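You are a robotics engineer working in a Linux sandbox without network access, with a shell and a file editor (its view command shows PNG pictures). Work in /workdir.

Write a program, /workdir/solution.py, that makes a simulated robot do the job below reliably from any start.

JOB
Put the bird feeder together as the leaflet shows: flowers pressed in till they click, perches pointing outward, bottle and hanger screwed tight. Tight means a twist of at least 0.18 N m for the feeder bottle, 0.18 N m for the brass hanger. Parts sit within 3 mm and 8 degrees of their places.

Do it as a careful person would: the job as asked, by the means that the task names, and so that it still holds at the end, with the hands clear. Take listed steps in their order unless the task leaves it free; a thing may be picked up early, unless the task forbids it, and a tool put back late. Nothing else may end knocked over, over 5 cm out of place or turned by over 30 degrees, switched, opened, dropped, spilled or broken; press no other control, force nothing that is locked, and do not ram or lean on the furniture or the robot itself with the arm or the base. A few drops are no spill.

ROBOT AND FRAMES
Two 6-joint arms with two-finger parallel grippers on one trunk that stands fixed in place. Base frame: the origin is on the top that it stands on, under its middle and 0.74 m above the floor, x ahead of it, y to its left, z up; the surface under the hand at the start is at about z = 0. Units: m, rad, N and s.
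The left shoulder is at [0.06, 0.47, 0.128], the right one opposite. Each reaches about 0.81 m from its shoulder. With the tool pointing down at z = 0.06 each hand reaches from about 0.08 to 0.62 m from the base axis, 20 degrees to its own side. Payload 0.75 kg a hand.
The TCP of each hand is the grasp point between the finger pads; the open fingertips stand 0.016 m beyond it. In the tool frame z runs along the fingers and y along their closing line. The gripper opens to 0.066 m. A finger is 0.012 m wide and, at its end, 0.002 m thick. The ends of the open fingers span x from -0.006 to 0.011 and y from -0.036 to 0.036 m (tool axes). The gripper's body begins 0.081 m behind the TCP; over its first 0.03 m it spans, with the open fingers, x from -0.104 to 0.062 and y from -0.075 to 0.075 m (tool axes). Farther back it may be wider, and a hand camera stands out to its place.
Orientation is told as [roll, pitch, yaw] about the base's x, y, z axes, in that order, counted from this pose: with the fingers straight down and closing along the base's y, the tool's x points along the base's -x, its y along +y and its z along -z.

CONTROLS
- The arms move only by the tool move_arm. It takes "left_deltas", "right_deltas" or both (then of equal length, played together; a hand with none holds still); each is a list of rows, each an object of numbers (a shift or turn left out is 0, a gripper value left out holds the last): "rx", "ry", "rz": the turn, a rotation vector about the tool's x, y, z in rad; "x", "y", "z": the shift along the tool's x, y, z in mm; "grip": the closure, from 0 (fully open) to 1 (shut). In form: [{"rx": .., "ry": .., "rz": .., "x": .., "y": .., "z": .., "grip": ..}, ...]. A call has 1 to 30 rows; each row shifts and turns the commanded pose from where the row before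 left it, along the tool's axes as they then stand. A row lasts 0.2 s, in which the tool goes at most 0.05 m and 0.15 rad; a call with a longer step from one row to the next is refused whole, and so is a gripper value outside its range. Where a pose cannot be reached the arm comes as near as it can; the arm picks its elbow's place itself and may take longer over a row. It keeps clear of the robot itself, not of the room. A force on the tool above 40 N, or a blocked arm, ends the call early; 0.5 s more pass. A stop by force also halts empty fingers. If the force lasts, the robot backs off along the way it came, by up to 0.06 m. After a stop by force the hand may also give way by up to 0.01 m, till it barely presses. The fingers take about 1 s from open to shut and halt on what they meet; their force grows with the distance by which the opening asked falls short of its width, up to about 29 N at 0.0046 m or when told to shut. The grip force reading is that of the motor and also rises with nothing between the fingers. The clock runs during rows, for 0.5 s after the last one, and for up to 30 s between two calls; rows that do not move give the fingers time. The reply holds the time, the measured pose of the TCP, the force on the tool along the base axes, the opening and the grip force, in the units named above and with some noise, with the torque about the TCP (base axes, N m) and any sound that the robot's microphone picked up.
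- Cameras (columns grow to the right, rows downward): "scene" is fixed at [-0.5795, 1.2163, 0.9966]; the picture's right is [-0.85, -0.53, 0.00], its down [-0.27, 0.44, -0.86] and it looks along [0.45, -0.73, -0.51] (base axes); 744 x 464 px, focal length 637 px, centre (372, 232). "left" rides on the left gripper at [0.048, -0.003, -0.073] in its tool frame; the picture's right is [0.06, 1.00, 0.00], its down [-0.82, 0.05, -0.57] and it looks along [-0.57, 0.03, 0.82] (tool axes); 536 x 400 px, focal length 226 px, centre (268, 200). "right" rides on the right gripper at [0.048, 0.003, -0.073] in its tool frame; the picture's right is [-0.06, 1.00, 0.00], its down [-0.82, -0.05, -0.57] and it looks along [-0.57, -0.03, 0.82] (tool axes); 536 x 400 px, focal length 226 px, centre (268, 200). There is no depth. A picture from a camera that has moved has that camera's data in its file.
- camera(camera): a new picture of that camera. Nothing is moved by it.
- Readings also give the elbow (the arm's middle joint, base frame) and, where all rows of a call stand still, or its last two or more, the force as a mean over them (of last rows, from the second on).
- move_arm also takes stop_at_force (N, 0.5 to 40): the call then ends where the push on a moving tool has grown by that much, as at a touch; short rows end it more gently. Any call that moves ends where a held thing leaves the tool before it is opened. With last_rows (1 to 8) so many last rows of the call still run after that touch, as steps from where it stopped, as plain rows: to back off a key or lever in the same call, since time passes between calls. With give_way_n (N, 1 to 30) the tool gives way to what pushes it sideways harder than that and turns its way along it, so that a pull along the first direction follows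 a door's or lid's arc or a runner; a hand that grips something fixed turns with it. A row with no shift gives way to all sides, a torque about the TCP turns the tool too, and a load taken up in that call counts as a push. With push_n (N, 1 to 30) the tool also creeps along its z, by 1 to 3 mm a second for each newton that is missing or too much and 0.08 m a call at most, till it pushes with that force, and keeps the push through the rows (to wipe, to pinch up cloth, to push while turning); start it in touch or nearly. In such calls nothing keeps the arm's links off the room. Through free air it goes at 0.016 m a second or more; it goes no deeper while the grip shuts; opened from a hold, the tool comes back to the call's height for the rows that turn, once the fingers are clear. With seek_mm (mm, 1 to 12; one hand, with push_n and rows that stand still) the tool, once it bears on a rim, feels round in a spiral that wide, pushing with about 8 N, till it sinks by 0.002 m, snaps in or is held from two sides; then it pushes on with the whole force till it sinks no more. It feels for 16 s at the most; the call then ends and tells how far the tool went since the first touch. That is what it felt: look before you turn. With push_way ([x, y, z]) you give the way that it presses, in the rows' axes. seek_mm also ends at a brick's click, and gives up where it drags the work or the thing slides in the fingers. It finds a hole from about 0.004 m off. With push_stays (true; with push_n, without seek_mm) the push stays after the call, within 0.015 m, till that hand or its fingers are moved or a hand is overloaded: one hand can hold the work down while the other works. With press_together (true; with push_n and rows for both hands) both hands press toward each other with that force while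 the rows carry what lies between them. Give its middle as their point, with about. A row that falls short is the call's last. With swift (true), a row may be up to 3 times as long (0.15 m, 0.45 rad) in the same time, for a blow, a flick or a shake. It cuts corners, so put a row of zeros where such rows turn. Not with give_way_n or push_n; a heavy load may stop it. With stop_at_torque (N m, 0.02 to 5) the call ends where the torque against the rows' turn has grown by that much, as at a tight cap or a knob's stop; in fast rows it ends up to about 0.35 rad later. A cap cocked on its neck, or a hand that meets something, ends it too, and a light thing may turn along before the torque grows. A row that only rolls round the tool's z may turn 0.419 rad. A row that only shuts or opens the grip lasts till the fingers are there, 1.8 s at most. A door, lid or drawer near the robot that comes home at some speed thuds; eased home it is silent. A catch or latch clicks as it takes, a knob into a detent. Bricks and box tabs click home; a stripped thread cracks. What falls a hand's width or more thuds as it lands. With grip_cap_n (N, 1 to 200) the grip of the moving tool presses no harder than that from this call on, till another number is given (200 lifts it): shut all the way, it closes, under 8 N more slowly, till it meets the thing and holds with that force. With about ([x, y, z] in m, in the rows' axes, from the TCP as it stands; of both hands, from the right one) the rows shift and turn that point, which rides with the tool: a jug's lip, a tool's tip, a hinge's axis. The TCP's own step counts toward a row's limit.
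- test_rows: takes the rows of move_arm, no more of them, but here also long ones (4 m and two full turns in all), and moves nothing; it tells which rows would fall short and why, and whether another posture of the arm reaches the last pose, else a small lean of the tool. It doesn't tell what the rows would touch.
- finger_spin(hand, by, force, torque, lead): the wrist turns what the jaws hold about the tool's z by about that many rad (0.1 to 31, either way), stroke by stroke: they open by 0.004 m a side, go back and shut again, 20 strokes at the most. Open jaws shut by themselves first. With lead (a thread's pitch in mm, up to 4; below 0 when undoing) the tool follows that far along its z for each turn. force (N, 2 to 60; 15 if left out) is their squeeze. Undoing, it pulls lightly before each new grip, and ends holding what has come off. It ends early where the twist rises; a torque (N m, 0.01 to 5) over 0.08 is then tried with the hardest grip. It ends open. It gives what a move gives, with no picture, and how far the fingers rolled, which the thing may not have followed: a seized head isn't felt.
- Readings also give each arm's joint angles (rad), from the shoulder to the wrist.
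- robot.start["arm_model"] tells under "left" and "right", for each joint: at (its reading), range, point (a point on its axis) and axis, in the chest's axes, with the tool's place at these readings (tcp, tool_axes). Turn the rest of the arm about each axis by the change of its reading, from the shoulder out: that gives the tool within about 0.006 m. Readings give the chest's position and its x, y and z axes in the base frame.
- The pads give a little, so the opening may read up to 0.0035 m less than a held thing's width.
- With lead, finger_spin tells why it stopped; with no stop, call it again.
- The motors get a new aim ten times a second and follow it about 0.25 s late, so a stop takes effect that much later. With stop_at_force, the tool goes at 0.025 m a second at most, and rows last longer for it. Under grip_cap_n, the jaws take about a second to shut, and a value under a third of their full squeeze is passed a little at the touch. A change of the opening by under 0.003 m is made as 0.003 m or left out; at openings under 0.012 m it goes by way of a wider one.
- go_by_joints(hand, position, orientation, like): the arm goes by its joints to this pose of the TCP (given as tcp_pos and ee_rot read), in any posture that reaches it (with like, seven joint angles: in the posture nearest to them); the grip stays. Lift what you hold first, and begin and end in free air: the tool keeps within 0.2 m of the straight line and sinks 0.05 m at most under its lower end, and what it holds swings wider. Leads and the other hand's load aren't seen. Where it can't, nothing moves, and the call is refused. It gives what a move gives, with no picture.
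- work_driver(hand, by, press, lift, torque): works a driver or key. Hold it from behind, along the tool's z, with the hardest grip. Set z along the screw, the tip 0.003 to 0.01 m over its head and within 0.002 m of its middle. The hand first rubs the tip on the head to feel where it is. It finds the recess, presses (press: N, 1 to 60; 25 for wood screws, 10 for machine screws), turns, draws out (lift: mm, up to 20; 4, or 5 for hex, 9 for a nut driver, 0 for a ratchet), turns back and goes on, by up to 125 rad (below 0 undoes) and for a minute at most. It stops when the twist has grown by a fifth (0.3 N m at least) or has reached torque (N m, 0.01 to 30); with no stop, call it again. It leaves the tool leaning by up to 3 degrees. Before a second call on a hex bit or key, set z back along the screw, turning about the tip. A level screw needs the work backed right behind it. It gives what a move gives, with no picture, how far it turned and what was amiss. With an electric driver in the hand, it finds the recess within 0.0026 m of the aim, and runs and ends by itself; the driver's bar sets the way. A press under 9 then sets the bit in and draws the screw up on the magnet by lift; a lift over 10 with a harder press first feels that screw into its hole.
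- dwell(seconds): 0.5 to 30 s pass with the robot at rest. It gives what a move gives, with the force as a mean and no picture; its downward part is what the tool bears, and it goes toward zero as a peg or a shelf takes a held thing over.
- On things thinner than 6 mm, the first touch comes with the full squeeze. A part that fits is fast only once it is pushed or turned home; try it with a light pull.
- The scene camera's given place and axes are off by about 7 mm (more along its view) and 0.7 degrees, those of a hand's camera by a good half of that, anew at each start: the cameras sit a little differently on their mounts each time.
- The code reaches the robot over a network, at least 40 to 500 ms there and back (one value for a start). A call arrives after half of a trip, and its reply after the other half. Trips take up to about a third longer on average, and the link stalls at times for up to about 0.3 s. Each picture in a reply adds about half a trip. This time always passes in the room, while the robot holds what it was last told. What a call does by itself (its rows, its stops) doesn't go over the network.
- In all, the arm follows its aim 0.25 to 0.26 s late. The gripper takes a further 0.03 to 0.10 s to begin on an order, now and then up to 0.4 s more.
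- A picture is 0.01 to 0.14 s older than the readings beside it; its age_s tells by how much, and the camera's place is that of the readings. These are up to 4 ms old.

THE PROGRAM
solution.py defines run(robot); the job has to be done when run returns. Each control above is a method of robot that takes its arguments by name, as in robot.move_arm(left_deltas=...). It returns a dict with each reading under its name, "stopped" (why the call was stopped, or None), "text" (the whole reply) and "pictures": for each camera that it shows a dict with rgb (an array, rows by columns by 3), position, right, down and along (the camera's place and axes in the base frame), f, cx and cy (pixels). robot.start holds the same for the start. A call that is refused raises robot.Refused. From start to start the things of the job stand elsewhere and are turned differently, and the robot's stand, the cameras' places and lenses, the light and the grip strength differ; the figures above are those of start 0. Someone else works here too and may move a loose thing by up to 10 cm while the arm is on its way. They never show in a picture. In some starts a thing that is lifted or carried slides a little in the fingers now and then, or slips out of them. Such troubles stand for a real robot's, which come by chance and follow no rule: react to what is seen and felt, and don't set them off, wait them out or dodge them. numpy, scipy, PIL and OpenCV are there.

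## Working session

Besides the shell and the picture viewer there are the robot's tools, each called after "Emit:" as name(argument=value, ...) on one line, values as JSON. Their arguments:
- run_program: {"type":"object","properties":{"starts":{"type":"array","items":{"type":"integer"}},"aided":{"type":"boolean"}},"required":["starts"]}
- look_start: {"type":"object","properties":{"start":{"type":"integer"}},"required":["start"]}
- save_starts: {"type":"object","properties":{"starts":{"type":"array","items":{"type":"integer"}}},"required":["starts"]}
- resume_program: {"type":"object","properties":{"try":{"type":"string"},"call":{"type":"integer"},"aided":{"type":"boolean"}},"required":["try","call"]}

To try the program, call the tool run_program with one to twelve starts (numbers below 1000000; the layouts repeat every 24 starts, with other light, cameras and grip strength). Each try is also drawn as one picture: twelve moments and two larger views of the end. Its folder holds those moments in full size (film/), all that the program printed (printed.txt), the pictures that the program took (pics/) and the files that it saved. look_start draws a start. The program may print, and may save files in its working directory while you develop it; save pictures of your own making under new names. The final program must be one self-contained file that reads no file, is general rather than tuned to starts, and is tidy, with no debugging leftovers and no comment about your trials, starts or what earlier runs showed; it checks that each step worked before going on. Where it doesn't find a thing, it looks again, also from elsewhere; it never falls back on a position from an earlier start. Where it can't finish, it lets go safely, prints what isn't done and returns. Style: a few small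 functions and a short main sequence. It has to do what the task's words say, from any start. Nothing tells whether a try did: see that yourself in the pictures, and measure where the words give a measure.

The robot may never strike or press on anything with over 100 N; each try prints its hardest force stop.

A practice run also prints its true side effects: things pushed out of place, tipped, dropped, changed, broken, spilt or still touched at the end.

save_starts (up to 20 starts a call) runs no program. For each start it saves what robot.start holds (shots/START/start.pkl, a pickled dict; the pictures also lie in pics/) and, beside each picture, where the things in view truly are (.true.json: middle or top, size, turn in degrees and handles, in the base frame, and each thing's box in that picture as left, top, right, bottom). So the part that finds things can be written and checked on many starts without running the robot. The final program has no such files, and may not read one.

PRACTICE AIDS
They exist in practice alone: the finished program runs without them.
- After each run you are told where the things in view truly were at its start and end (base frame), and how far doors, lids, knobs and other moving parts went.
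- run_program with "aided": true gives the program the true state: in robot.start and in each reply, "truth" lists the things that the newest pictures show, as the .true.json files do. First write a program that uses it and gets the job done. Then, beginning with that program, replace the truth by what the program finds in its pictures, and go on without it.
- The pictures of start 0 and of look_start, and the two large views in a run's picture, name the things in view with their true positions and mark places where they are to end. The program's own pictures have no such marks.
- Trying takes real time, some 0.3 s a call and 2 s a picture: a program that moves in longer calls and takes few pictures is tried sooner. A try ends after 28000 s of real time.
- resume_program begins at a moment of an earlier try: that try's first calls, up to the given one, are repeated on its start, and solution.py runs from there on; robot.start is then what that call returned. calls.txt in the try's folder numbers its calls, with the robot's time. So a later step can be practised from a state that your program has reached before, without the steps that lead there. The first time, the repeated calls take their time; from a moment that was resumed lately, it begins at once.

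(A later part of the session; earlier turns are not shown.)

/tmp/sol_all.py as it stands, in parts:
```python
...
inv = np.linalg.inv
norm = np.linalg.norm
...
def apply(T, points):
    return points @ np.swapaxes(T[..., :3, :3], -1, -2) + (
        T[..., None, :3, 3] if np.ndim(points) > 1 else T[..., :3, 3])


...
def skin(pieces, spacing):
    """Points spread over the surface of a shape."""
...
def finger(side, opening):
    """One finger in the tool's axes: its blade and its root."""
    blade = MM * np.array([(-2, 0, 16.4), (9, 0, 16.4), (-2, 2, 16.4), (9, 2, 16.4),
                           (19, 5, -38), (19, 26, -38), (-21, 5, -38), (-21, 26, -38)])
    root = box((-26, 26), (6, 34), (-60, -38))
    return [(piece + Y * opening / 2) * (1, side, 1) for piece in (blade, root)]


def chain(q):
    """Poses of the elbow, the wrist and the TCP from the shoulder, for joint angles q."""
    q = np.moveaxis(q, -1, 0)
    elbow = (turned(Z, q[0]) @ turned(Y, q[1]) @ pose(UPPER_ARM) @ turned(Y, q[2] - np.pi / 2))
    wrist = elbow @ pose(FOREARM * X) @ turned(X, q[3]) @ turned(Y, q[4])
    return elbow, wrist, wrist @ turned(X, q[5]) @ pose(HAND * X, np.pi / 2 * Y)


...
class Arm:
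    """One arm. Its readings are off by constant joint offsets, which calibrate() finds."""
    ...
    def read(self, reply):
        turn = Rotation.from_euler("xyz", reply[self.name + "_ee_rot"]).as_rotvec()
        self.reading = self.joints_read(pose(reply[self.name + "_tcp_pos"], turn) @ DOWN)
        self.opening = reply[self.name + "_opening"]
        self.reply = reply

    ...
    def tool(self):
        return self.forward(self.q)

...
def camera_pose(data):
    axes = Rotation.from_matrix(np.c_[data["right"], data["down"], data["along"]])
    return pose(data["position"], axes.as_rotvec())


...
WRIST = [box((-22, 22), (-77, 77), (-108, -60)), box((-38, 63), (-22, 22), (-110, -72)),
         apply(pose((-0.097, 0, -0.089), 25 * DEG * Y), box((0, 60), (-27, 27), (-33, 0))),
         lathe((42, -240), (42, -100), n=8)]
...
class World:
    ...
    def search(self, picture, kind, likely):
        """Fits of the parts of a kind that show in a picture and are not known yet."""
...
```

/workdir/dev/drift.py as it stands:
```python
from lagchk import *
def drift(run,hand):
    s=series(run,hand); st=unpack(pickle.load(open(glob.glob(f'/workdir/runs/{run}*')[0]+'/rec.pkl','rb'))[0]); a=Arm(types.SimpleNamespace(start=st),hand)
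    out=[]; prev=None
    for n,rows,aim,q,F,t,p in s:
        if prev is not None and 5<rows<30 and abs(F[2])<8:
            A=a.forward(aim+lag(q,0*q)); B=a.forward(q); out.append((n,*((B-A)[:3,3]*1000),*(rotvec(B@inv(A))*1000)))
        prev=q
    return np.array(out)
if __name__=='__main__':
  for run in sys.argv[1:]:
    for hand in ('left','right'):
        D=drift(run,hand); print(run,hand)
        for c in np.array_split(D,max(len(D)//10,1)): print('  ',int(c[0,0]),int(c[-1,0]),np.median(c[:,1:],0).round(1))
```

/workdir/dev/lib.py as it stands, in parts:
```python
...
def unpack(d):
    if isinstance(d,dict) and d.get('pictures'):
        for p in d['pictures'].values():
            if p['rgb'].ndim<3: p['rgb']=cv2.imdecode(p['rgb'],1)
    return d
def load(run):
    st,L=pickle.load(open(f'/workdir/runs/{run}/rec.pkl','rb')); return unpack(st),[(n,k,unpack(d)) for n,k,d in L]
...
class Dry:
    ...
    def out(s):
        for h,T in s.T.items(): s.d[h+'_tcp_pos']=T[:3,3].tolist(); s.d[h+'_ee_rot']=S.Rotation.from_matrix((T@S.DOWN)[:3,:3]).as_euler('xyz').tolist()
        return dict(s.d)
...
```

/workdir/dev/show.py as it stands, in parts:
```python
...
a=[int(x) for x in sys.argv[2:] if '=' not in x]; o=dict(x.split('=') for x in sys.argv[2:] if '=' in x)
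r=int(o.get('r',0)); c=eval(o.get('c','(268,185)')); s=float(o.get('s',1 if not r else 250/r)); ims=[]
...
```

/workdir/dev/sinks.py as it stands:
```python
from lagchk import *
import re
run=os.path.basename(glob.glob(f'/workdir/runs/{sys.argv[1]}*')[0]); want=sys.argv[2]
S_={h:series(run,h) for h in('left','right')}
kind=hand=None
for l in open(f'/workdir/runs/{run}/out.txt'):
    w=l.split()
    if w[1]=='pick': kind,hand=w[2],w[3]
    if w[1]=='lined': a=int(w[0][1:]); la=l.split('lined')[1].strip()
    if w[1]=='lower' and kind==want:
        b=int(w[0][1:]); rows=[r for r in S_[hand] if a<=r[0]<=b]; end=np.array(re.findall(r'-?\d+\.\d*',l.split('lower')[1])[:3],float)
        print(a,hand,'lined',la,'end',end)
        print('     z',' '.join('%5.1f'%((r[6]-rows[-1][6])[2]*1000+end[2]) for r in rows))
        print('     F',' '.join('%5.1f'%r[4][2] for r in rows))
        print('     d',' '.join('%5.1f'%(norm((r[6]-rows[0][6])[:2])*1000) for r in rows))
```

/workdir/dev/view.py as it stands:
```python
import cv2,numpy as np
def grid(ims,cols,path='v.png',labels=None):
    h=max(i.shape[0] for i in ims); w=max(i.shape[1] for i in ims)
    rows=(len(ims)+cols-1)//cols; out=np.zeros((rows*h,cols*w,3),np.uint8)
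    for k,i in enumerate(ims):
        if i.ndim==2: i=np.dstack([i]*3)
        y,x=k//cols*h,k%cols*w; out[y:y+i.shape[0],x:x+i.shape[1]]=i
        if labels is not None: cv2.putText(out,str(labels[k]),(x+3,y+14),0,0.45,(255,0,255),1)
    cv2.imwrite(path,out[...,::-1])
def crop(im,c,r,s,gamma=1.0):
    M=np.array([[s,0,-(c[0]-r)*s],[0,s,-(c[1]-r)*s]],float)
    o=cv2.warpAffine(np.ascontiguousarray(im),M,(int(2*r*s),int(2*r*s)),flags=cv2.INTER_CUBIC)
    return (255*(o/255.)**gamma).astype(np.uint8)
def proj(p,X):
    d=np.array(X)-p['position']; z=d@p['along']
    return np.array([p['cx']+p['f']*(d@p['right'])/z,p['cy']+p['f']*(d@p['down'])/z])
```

```bash
cd /workdir/dev; cat show.py selfcol.py; cut -c1-170 ../runs/024_start44/out.txt | tail -22; sed -n '/^#8[0-9] /p;/^#9[0-9] /p;/^#34[0-9] /p;/^#35[0-9] /p;/^#39[0-9] /p' ../runs/024_start65/out.txt | cut -c1-170; python show.py 024_start65 341 351 393 432 c=2 s=1.3
```

```text
# show.py run calls... [r=radius] [c=x,y] [s=scale] [n=cols] [f=0]
from lib import *; from sol import *
a=[int(x) for x in sys.argv[2:] if '=' not in x]; o=dict(x.split('=') for x in sys.argv[2:] if '=' in x)
r=int(o.get('r',0)); c=eval(o.get('c','(268,185)')); s=float(o.get('s',1 if not r else 250/r)); ims=[]
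run=os.path.basename(glob.glob(f'/workdir/runs/{sys.argv[1]}*')[0])
st,L=pickle.load(open(f'/workdir/runs/{run}/rec.pkl','rb')); fp=f'/workdir/runs/{run}/fits.pkl'; base,F=pickle.load(open(fp,'rb')) if os.path.exists(fp) else (0,[])
cams=[i+1+base for i,x in enumerate(L) if x[0]=='camera']; a=[max(k for k in cams if k<=n) for n in a]
for n in a:
    _,k,d=L[n-1-base]; D=unpack(d)['pictures'][k['camera']]; im=D['rgb']
    p=Picture.__new__(Picture); p.f=D['f']; p.middle=np.array([D['cx'],D['cy']])-.5; p.view=p.eye=np.eye(4); p.size=im.shape[:2]
    im=crop(im,c,r,s,.75) if r else cv2.resize(im,None,fx=s,fy=s); off=np.array(c)-r if r else 0; done=[]
    for _,name,T,q,su in sorted([f for f in F if f[0]==n and o.get('f')!='0'],key=lambda f:-f[3]*f[4]):
        kind=getattr(S,name.upper()); ce=apply(T,kind.centre)
        if any(k2 is kind and norm(ce-c2)<kind.radius for k2,c2 in done): continue
        done.append((kind,ce))
        for col,P,N in p.expected_edges(kind,T.astype(float)):
            for u in (p.project(P,T)[0]-off)*s:
                if abs(u).max()<1e4: cv2.circle(im,(int(round(u[0])),int(round(u[1]))),1 if s>1.5 else 0,(0,255,255),-1)
    ims.append(im)
grid(ims,min(int(o.get('n',3)),len(ims)),'/workdir/v.png',a)
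from lib import *; from sol import *
for kind in [DISH]+LOOSE:
    eq=[ConvexHull(p).equations for p in kind.pieces]; print(kind.name)
    for g in kind.grasps:
        pts=np.vstack([skin(finger(1,g.opening)+finger(-1,g.opening),0.002), skin(WRIST,0.008)])
        P=np.vstack([apply(g.T@pose(-d*Z),pts) for d in np.arange(0,.04,.004)])
        d=min((P@e[:,:3].T+e[:,3]).max(1).min() for e in eq)
        z=-g.T[:3,2]
        if d<0.004: print('   from',np.round(z,2),'close',np.round(g.T[:3,1],1),'pad',np.round(apply(g.T,PAD)*1000),'gap %.1f'%(d*1000))
#128 plan flower [ 236.53 -213.14   12.5 ] 0 right tilts 15 15 1 [208.94 -92.48  26.94]
#135 pick flower right miss [-1.69  0.05 -1.64] q 0.63 open 0.0264 28.0
#135 close 0 0
#138 held flower [ 0.12 -0.04 -0.07] [-0.    0.08 -0.07] q 0.57 47 52 open 0.0264
#138 dish [-0.35  1.61 -0.74] [-0.18  0.26  0.12] 0.8 254
#140 lined [-0.08 -0.34  0.64]
#150    TEXT move_arm heard: snap
#150 lower [ 1.16 -0.74 -0.09] [1.7, 3.9, 15.0] 0
#154 in place flower [0.2  0.15 0.59] [-0.08  0.18  0.23] 0.62 54 colour 0.91 dish 0.78
#154 CHECKPOINT flower2 154
#159 plan flower [183.02 198.36  12.55] 0 left tilts 15 15 0 [188.7  -25.74  26.02]
#165 pick flower left miss [-1.9  -0.62 -0.14] q 0.64 open 0.0264 27.8
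#165 close 0 0
#169 held flower [ 0.12 -0.42  0.54] [0.01 0.07 0.01] q 0.6 49 52 open 0.0264
#169 dish [ 0.56 -1.38  0.74] [-0.12 -0.24 -0.32] 0.75 292
#170 lined [-0.32 -0.29 -0.2 ]
#179 lower [-2.52 -0.07  3.36] [1.1, 0.8, 14.7] 0
#180    TEXT move_arm heard: snap
#180 bear 16 [-0.51  0.2  -1.87] [3.2, -9.8, 15.5]
#184 in place flower [ 0.06 -0.03  0.15] [0.01 0.07 0.35] 0.65 56 colour 0.91 dish 0.78
#184 CHECKPOINT flower3 184
#291 TROUBLE no flower is to be found
#84 pick dish left miss [-0.43  0.19 -0.02] q 0.84 open 0.0313 25.1
#84 close 0 0
#86 STOP move_arm stopped in row 27 (left hand): the held thing left the tool; the commanded pose is now the measured one
#86 SETBACK the dish slipped out of the fingers
#90 site [250.  20.   0.] []
#92 plan dish [291.79  18.46  22.04] 0 left tilts 15 15 1 [250.  20.   0.]
#99 pick dish left miss [ 0.02  0.88 -0.77] q 0.86 open 0.0313 24.6
#99 close 0 0
#340 lined [-0.14 -0.32  0.55]
#349 lower [ 1.   -0.54  0.95] [3.9, 11.0, 8.4] 0
#351 held perch [0.4  0.   0.77] [0.07 1.91 0.03] q 0.49 29 37 open 0.0149
#351 SETBACK the dish is not where it was
#354 held perch [-0.6  -0.01  0.61] [ 0.02 -0.01 -0.09] q 0.79 57 60 open 0.0149
#356 put [-0.32 -0.11 -0.4 ] [1.8, 1.2, 0.4]
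#391 lower [0.96 0.47 0.38] [2.9, 7.7, 8.0] 0
#393 held perch [ 0.01 -0.06  0.05] [-0.   -0.1  -0.24] q 0.56 41 42 open 0.0149
#393 SETBACK the dish is not where it was
#396 held perch [-1.02  0.06  3.41] [ 0.12  3.63 -0.06] q 0.81 39 56 open 0.0149
#398 put [ 0.28  0.38 -0.85] [2.1, 0.8, 1.2]
```

View /workdir/runs/024_start52/film.png

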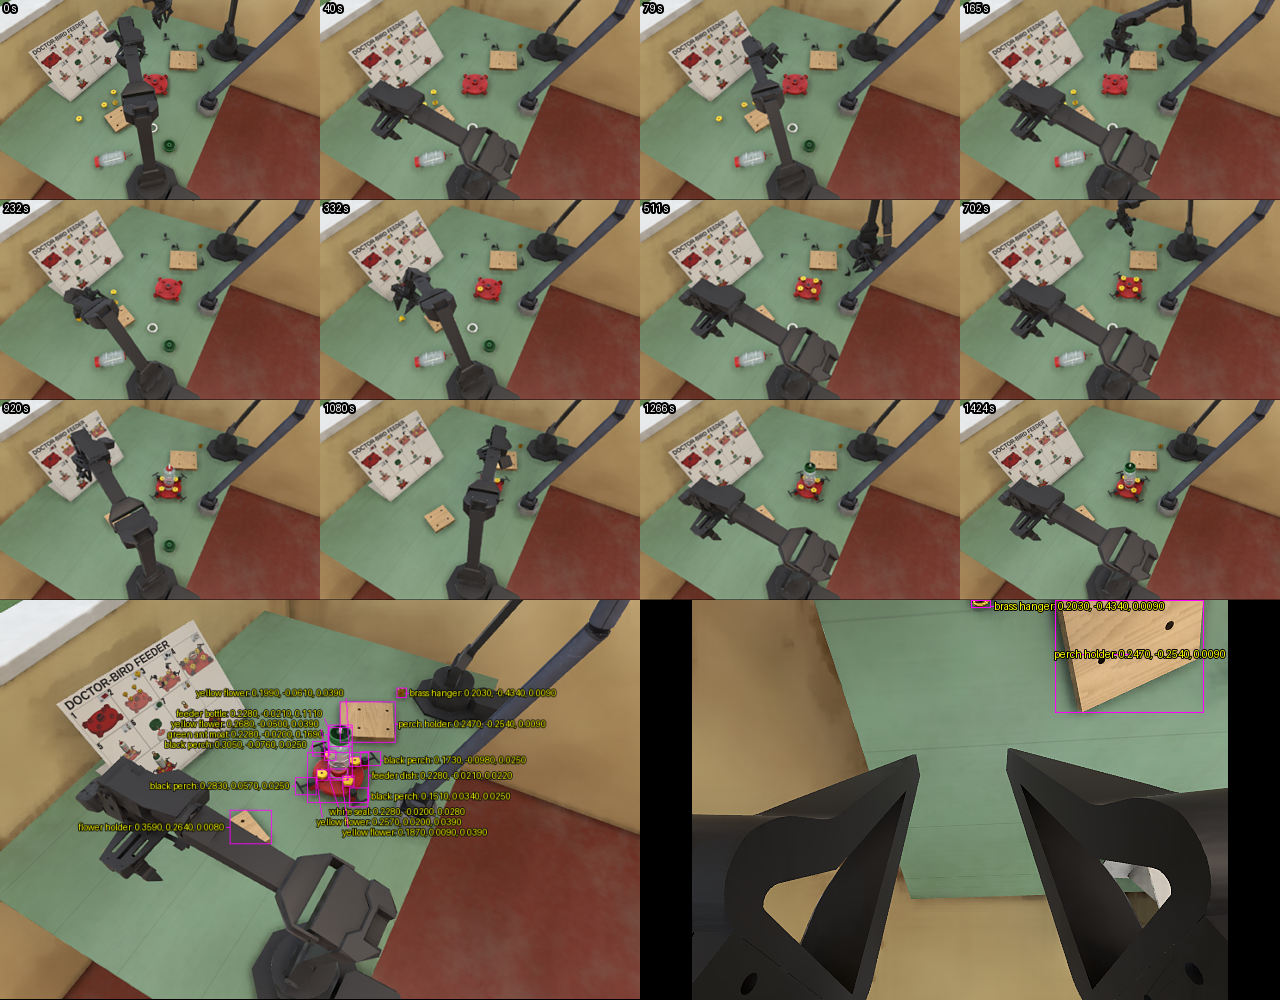

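```bash
cd /workdir/dev; python show.py 024_start65 341 351 393 432 n=2 s=1.3; cp ../v.png ../v1.png; python - <<'E'
from lib import *; from sol import *
st,L=load('024_start44'); ims=[]; ns=[]
for i,(n,k,d) in enumerate(L):
    if n=='camera':
        for t in d['truth']:
            if 'seal' in t['name']:
                print(i+1,k,t.get('box') , t.keys() if not ims else ''); 
                D=d['pictures'][k['camera']]; p=apply(inv(camera_pose(D)),np.array(t['centre'])); u=p[:2]/p[2]*D['f']+(D['cx'],D['cy'])
                if 30<u[0]<506 and 30<u[1]<370: ims.append(crop(D['rgb'],tuple(u.astype(int)),40,3,.8)); ns.append(i+1)
grid(ims[:15],5,'/workdir/v.png',ns[:15])
E
```

```text
4 {'camera': 'left'} None dict_keys(['name', 'centre', 'size', 'yaw', 'tilt', 'foot_top_z'])
6 {'camera': 'left'} None 
8 {'camera': 'left'} None 
10 {'camera': 'left'} None 
12 {'camera': 'left'} None 
15 {'camera': 'right'} None 
17 {'camera': 'right'} None 
19 {'camera': 'right'} None 
21 {'camera': 'right'} None 
23 {'camera': 'right'} None 
26 {'camera': 'left'} None 
28 {'camera': 'left'} None 
30 {'camera': 'left'} None 
33 {'camera': 'left'} None 
36 {'camera': 'left'} None 
38 {'camera': 'left'} None 
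40 {'camera': 'left'} None 
45 {'camera': 'right'} None 
47 {'camera': 'right'} None 
49 {'camera': 'right'} None 
52 {'camera': 'right'} None 
55 {'camera': 'right'} None 
57 {'camera': 'right'} None 
59 {'camera': 'right'} None 
61 {'camera': 'right'} None 
64 {'camera': 'right'} None 
70 {'camera': 'right'} None 
78 {'camera': 'right'} None 
81 {'camera': 'right'} None 
88 {'camera': 'right'} None 
95 {'camera': 'right'} None 
97 {'camera': 'right'} None 
102 {'camera': 'left'} None 
109 {'camera': 'left'} None 
124 {'camera': 'left'} None 
128 {'camera': 'right'} None 
131 {'camera': 'right'} None 
138 {'camera': 'right'} None 
154 {'camera': 'right'} None 
159 {'camera': 'left'} None 
162 {'camera': 'left'} None 
169 {'camera': 'left'} None 
184 {'camera': 'left'} None 
189 {'camera': 'right'} None 
191 {'camera': 'right'} None 
193 {'camera': 'right'} None 
195 {'camera': 'right'} None 
199 {'camera': 'left'} None 
201 {'camera': 'left'} None 
203 {'camera': 'left'} None 
205 {'camera': 'left'} None 
207 {'camera': 'left'} None 
210 {'camera': 'right'} None 
212 {'camera': 'right'} None 
214 {'camera': 'right'} None 
216 {'camera': 'right'} None 
218 {'camera': 'right'} None 
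220 {'camera': 'right'} None 
223 {'camera': 'left'} None 
225 {'camera': 'left'} None 
227 {'camera': 'left'} None 
229 {'camera': 'left'} None 
231 {'camera': 'left'} None 
234 {'camera': 'right'} None 
236 {'camera': 'right'} None 
238 {'camera': 'right'} None 
240 {'camera': 'right'} None 
242 {'camera': 'right'} None 
244 {'camera': 'right'} None 
247 {'camera': 'left'} None 
249 {'camera': 'left'} None 
251 {'camera': 'left'} None 
253 {'camera': 'left'} None 
255 {'camera': 'left'} None 
258 {'camera': 'right'} None 
261 {'camera': 'right'} None 
263 {'camera': 'right'} None 
265 {'camera': 'right'} None 
267 {'camera': 'right'} None 
269 {'camera': 'right'} None 
272 {'camera': 'left'} None 
274 {'camera': 'left'} None 
276 {'camera': 'left'} None 
278 {'camera': 'left'} None 
280 {'camera': 'left'} None 
283 {'camera': 'right'} None 
285 {'camera': 'right'} None 
287 {'camera': 'right'} None 
289 {'camera': 'right'} None 
291 {'camera': 'right'} None 
```

View /workdir/v1.png

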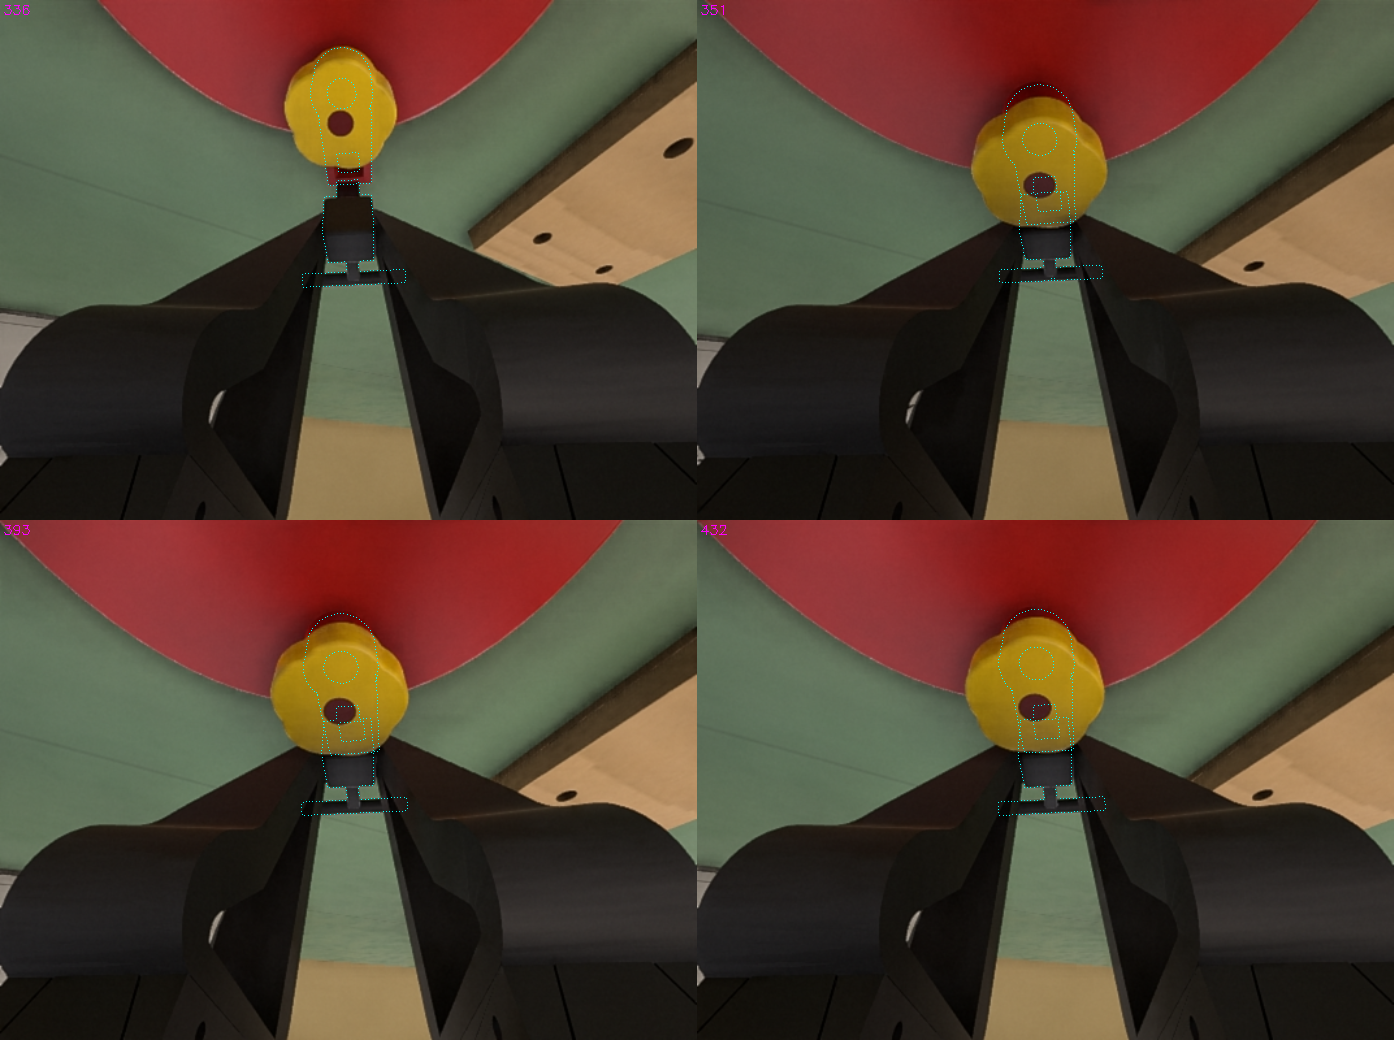

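View /workdir/v.png

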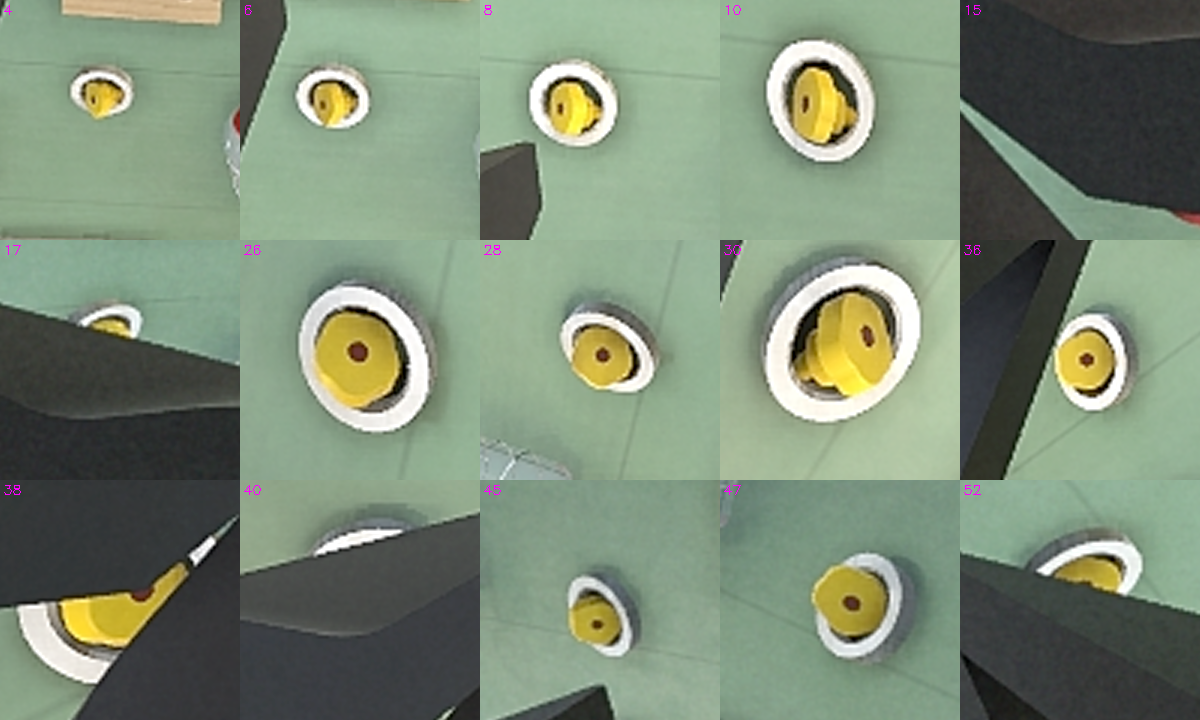

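```bash
cd /workdir/dev; cat > sc2.py <<'E'
from lagchk import *
import re
def gaps(a,q,op):
    e,w,t=(a.base@T for T in chain(q)); out=[]
    parts={'fing':skin(finger(1,op)+finger(-1,op),.006),'rail':skin(WRIST[:1],.01),'link':skin(WRIST[1:2],.01),'cam':skin(WRIST[2:3],.01),'wrist':skin(WRIST[3:],.02)}
    for n,p in parts.items():
        P=apply(t,p)-a.base[:3,3]*(1,1,0); r=norm(P[:,:2],axis=1); i=(r+10*np.maximum(P[:,2]-.17,0)).argmin()
        u=e[:3,3]-a.base[:3,3]; Q=apply(t,p)-a.base[:3,3]; s=np.clip(Q@u/(u@u),0,1); d=norm(Q-s[:,None]*u,axis=1)
        out.append('%s r%3.0f z%3.0f u%3.0f'%(n,r[i]*1000,P[i,2]*1000,d.min()*1000))
    return ' | '.join(out)
if __name__=='__main__':
  for run in sorted(glob.glob('/workdir/runs/0*')):
    if not os.path.exists(run+'/out.txt') or "robot's body" not in open(run+'/out.txt').read(): continue
    st,L=pickle.load(open(run+'/rec.pkl','rb')); unpack(st)
    for i,(n,k,d) in enumerate(L):
        if not isinstance(d,str) and "robot's body" in d.get('text',''):
            h=re.search(r'(left|right) hand out',d['text']).group(1)
            try: a=Arm(types.SimpleNamespace(start=st),h)
            except KeyError: continue
            a.read(d)
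            print(run[-11:],i+1,h,a.reading.round(2),(a.tool[:3,3]*1000).round(),'\n      ',gaps(a,a.reading,a.opening))
E
python sc2.py; python show.py 024_start52 616 657 n=2 s=1.2 f=0
```

```text
024_start52 581 right [-0.61 -0.18  2.57  0.51  1.37  0.46] [ 207. -458.   68.] 
       fing r 96 z112 u 97 | rail r 81 z125 u 81 | link r124 z163 u123 | cam r175 z122 u175 | wrist r130 z162 u129
024_start52 583 right [-0.62 -0.12  2.58  0.52  1.31  0.44] [ 209. -458.   55.] 
       fing r 97 z 99 u101 | rail r 82 z112 u 83 | link r125 z150 u124 | cam r175 z108 u176 | wrist r131 z148 u129
024_start52 585 right [-0.62 -0.13  2.58  0.52  1.31  0.43] [ 208. -458.   55.] 
       fing r 96 z 98 u101 | rail r 81 z111 u 83 | link r124 z149 u123 | cam r174 z108 u175 | wrist r130 z148 u128
024_start52 618 right [-0.56 -0.11  2.59  0.51  1.26  0.45] [ 209. -454.   46.] 
       fing r 98 z 91 u104 | rail r 82 z104 u 86 | link r127 z141 u125 | cam r175 z103 u177 | wrist r131 z141 u130
024_start52 630 right [-0.6  -0.11  2.59  0.53  1.28  0.42] [ 210. -455.   49.] 
       fing r 98 z 93 u104 | rail r 82 z106 u 85 | link r126 z144 u125 | cam r175 z103 u177 | wrist r131 z143 u129
024_start52 642 right [-0.59 -0.09  2.57  0.51  1.3   0.39] [ 209. -457.   51.] 
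       fing r 99 z 94 u104 | rail r 86 z106 u 89 | link r125 z146 u123 | cam r181 z104 u183 | wrist r134 z144 u132
024_start52 644 right [-0.62 -0.09  2.57  0.52  1.31  0.41] [ 210. -460.   52.] 
       fing r 99 z 96 u104 | rail r 85 z108 u 87 | link r127 z147 u125 | cam r179 z104 u181 | wrist r134 z145 u132
024_start52 646 right [-0.61 -0.1   2.58  0.52  1.31  0.42] [ 209. -458.   52.] 
       fing r 98 z 96 u103 | rail r 84 z109 u 86 | link r126 z147 u125 | cam r177 z105 u179 | wrist r133 z145 u131
024_start52 659 right [-0.43 -0.28  2.64  0.49  1.18 -2.51] [ 209. -442.   52.] 
       fing r 98 z 96 u 99 | rail r 76 z112 u 77 | link r128 z132 u128 | cam r126 z170 u125 | wrist r121 z135 u122
024_start52 671 right [-0.46 -0.31  2.61  0.47  1.25 -2.51] [ 207. -446.   64.] 
       fing r 95 z109 u 97 | rail r 75 z125 u 75 | link r127 z144 u128 | cam r125 z182 u124 | wrist r122 z161 u123
024_start52 673 right [-0.46 -0.34  2.61  0.46  1.28 -2.5 ] [ 205. -447.   70.] 
       fing r 93 z115 u 94 | rail r 73 z131 u 73 | link r124 z150 u126 | cam r123 z188 u123 | wrist r119 z168 u122
024_start52 675 right [-0.47 -0.33  2.61  0.47  1.28 -2.5 ] [ 205. -447.   68.] 
       fing r 94 z113 u 94 | rail r 73 z129 u 73 | link r125 z149 u126 | cam r123 z187 u123 | wrist r120 z166 u122
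024_start52 687 right [-0.43 -0.27  2.63  0.49  1.2  -2.52] [ 208. -442.   52.] 
       fing r 97 z 97 u 99 | rail r 76 z113 u 77 | link r128 z133 u128 | cam r126 z171 u124 | wrist r122 z135 u122
024_start52 699 right [-0.47 -0.34  2.61  0.47  1.27 -2.49] [ 206. -447.   69.] 
       fing r 94 z114 u 94 | rail r 72 z130 u 73 | link r125 z150 u126 | cam r123 z188 u124 | wrist r119 z152 u121
024_start52 701 right [-0.46 -0.35  2.61  0.47  1.27 -2.48] [ 206. -446.   70.] 
       fing r 94 z115 u 94 | rail r 72 z131 u 72 | link r125 z151 u127 | cam r123 z189 u125 | wrist r119 z154 u121
024_start52 703 right [-0.46 -0.34  2.61  0.47  1.27 -2.48] [ 206. -446.   68.] 
       fing r 94 z113 u 95 | rail r 73 z129 u 73 | link r125 z149 u127 | cam r123 z187 u125 | wrist r119 z152 u121
```

View /workdir/v.png

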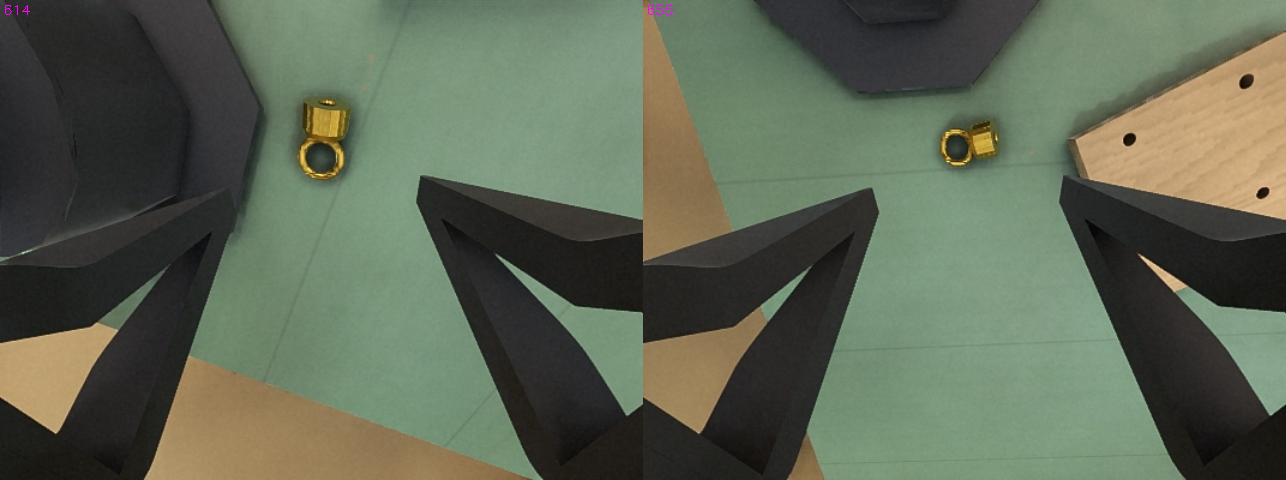

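```bash
cd /workdir/dev; python sinks.py 024_start52 moat; python sinks.py 024_start65 hanger;  python sinks.py 024_start65 moat; python sinks.py 024_start52 bottle; python sinks.py 024_start52 flower; python sinks.py 024_start52 perch | head -8; python drift.py 024_start65 024_start52
```

```text
527 left lined [ 0.17 -0.26  0.6 ] end [-0.27 -0.01 32.72]
     z  36.6  33.5  32.4  32.7
     F   2.1   7.4   7.5   6.5
     d   0.0   0.4   0.2   0.4
527 left lined [ 0.17 -0.26  0.6 ] end [-0.72  0.16 28.36]
     z  36.7  33.6  32.5  32.8  31.2  29.3  29.5  28.4
     F   2.1   7.4   7.5   6.5   1.6   6.0   3.4   7.0
     d   0.0   0.4   0.2   0.4   0.6   0.5   0.4   0.8
527 left lined [ 0.17 -0.26  0.6 ] end [-0.12 -0.14 10.14]
     z  36.6  33.5  32.4  32.7  31.1  29.2  29.4  28.3  24.8  25.0  21.9  19.6  19.2  14.7  12.3  10.3  10.1  10.1
     F   2.1   7.4   7.5   6.5   1.6   6.0   3.4   7.0  -7.4   6.1   6.5   6.2   6.4   5.2   6.2   6.6  -0.1   6.9
     d   0.0   0.4   0.2   0.4   0.6   0.5   0.4   0.8   0.5   0.4   0.5   0.6   0.6   0.7   0.7   0.2   0.1   0.1
552 left lined [ 0.18  0.27 -0.32] end [-0.23  0.42  0.77]
     z  35.7  32.2  30.9  26.9  26.5  25.1  23.4  23.4  20.9  17.9  14.5  12.8  13.0   8.4   7.1   4.6   1.1   0.8
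     F   4.8   6.8   7.4   7.3   6.6   6.8   7.5   5.0   6.6   6.9   3.6   0.6   5.1   5.7   6.8   2.4   5.8  12.3
     d   0.0   0.5   0.3   0.4   0.2   0.2   0.2   0.4   0.1   0.2   0.2   0.1   0.4   0.3   0.5   0.3   0.1   0.3
656 left lined [-0.3   0.15 -1.03] end [-0.62 -0.04 13.27]
     z  14.0  13.3  13.3
     F  -3.4   7.4   4.6
     d   0.0   0.4   0.4
571 left lined [-0.19  0.29 -0.74] end [-0.15  0.47  0.18]
     z  35.3  34.0  30.7  28.0  27.4  25.7  22.2  20.6  20.1  17.2  13.5  11.1  10.1   8.7   7.1   3.6   0.2
     F  -0.1   6.4   6.1   6.5   0.1   5.7   6.2   0.2   7.0   5.3   5.3  -6.5   5.0   4.5   6.1   5.8  -5.2
     d   0.0   0.4   0.4   0.5   0.2   0.4   0.3   0.9   0.6   0.2   0.7   0.9   0.3   0.4   0.2   0.5   0.5
447 left lined [-0.85 -1.55 -1.05] end [-2.26 -2.92  9.76]
     z  14.0  12.0   9.8   9.9   9.8
     F   4.1   3.7   7.2  -5.2   5.9
     d   0.0   0.2   0.1   0.5   1.1
114 left lined [-0.13 -0.18 -0.65] end [ 0.88 -0.13 -0.2 ]
     z  13.3   9.1   8.6   7.4   6.9   6.0   4.9   4.3   1.2  -0.2
     F   0.5   3.6   6.5   8.0   8.7  11.7  12.4  14.4  12.4  14.6
     d   0.0   0.5   0.6   0.5   0.6   0.4   0.5   0.5   0.6   0.7
145 left lined [ 0.94 -0.28 -1.33] end [2.01 0.28 7.99]
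     z  12.7  10.4   8.4   8.1   8.0
     F  -0.1   5.0   6.4  11.9  13.5
     d   0.0   0.1   0.5   0.5   1.1
145 left lined [ 0.94 -0.28 -1.33] end [4.57 0.41 5.76]
     z  12.8  10.5   8.5   8.2   8.1   6.6   6.6   5.8
     F  -0.1   5.0   6.4  11.9  13.5   3.5   9.3  11.0
     d   0.0   0.1   0.5   0.5   1.1   2.9   3.0   3.0
175 left lined [0.02 0.14 1.08] end [ 0.4  -0.03  4.17]
     z  15.1  12.1  11.6   9.5   8.4   7.6   6.9   5.6   4.8   4.4   4.2
     F  -2.6   5.6   6.2   5.9   6.6   9.6  11.1  12.0  14.6  16.2  17.0
     d   0.0   0.9   0.6   0.3   0.2   0.1   0.4   0.2   0.2   0.2   0.2
207 left lined [ 0.33 -0.04 -0.66] end [-0.44 -0.47  7.27]
     z  13.4  10.7   9.0   8.0   7.6   7.3
     F   2.2   5.6   5.8   7.4   7.6   7.9
     d   0.0   0.5   0.5   0.2   0.7   0.7
207 left lined [ 0.33 -0.04 -0.66] end [-2.7  -1.38  5.69]
     z  13.5  10.8   9.1   8.1   7.7   7.4   6.5   6.2   5.7
     F   2.2   5.6   5.8   7.4   7.6   7.9   3.8  10.1  11.5
     d   0.0   0.5   0.5   0.2   0.7   0.7   2.6   2.7   2.8
242 right lined [0.63 0.22 0.96] end [ 0.06 -0.01  9.75]
     z  19.9  17.5  16.5  14.1  11.8  10.3   9.9   9.8
     F  -1.0   3.4   4.4   5.6   5.3   7.6   9.3  10.6
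     d   0.0   0.4   0.5   0.7   0.6   0.4   0.4   0.6
242 right lined [0.63 0.22 0.96] end [ 1.28  0.01 -0.24]
     z  19.8  17.4  16.3  13.9  11.7  10.2   9.8   9.6   1.2  -0.2
     F  -1.0   3.4   4.4   5.6   5.3   7.6   9.3  10.6   2.3   7.2
     d   0.0   0.4   0.5   0.7   0.6   0.4   0.4   0.6   0.7   0.7
024_start65 left
   3 36 [ 0.7 -0.2 -0.1  0.6 -2.2 -0.4]
   38 75 [ 0.4 -0.8  0.5 -2.1  0.5  1.4]
   78 106 [ 0.4  0.3 -1.6  3.8  0.6  0.7]
   108 148 [ 0.6 -0.3  0.   1.1 -0.2  0.8]
   150 197 [ 0.7 -0.2 -1.2  1.3  1.8 -0.1]
   267 403 [ 0.6 -0.3  0.3 -1.8 -0.9 -1.3]
   406 477 [ 0.6 -0.1  0.7  0.2 -0.7 -1. ]
   478 496 [ 0.1  0.4 -0.6  0.6  0.2 -1.4]
   498 561 [ 0.3 -0.7  0.2 -0.8  0.1 -0.1]
   563 649 [ 0.7 -0.1  0.1 -0.5  0.7 -0.7]
   651 724 [-0.1 -0.5  0.1  0.5  0.7 -4.2]
024_start65 right
   14 53 [ 0.2  0.4 -0.4 -0.2  0.4 -0.8]
   55 230 [ 0.2  0.3 -1.2 -1.4  1.1  1.5]
   233 302 [ 0.1  0.5  0.3  2.8 -0.6 -0. ]
   303 331 [ 0.5  0.2 -0.1  0.5  0.1 -1.4]
   333 372 [ 0.8  0.3  0.4  0.7 -1.4 -1. ]
   373 412 [ 0.2 -0.1  0.2 -1.1 -0.6 -2.6]
   414 600 [ 0.6  0.6 -0.9 -1.6 -0.3 -3.4]
   602 626 [ 0.3  1.3 -0.2  0.4 -0.3 -1.9]
   628 728 [ 0.9  0.8  0.1 -1.8 -1.8 -1.8]
024_start52 left
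   3 36 [ 0.2 -0.2 -0.7 -1.3 -0.4 -0.3]
   38 96 [ 0.7 -0.  -0.1  0.8 -2.6 -1.7]
   98 134 [ 0.1 -1.  -1.2 -3.6  0.1  0.7]
   136 168 [ 0.9 -0.7 -1.5 -2.7  1.5 -0.8]
   172 203 [ 0.8 -0.3 -0.2 -0.5  0.2  0.2]
   213 412 [ 0.4 -1.1  0.1 -2.5 -0.5  1. ]
   416 436 [ 0.4 -0.5  1.1  0.4 -3.5 -0.1]
   437 523 [ 0.5 -0.4  0.2 -3.9 -2.5  0.8]
   531 593 [ 0.3 -0.2  0.1 -0.2  0.7  0.3]
   599 695 [ 1.  -0.2  0.2 -0.1 -1.3 -0.4]
024_start52 right
   14 53 [ 0.5  0.1  0.5  1.7 -1.4 -1.7]
   55 78 [ 1.  -0.3 -1.4 -1.6  0.8 -0.7]
   222 258 [-0.3  0.5  0.5  0.  -0.2  1.2]
   261 297 [ 0.1 -0.  -0.9 -1.9  1.2  1. ]
   299 339 [ 1.5  0.4 -0.7 -2.3 -3.1  0.5]
   342 463 [ 1.   0.4 -0.1 -1.4 -0.2 -0.7]
   466 603 [ 0.6 -0.1 -0.  -2.4  0.9 -2. ]
   605 631 [ 1.9 -0.9  2.4 -1.4 -1.   1.9]
   633 668 [ 1.9 -1.4  1.8 -2.2 -1.4  1.9]
   673 705 [ 0.8 -0.7 10.2 -1.9 -1.7  1.7]
```

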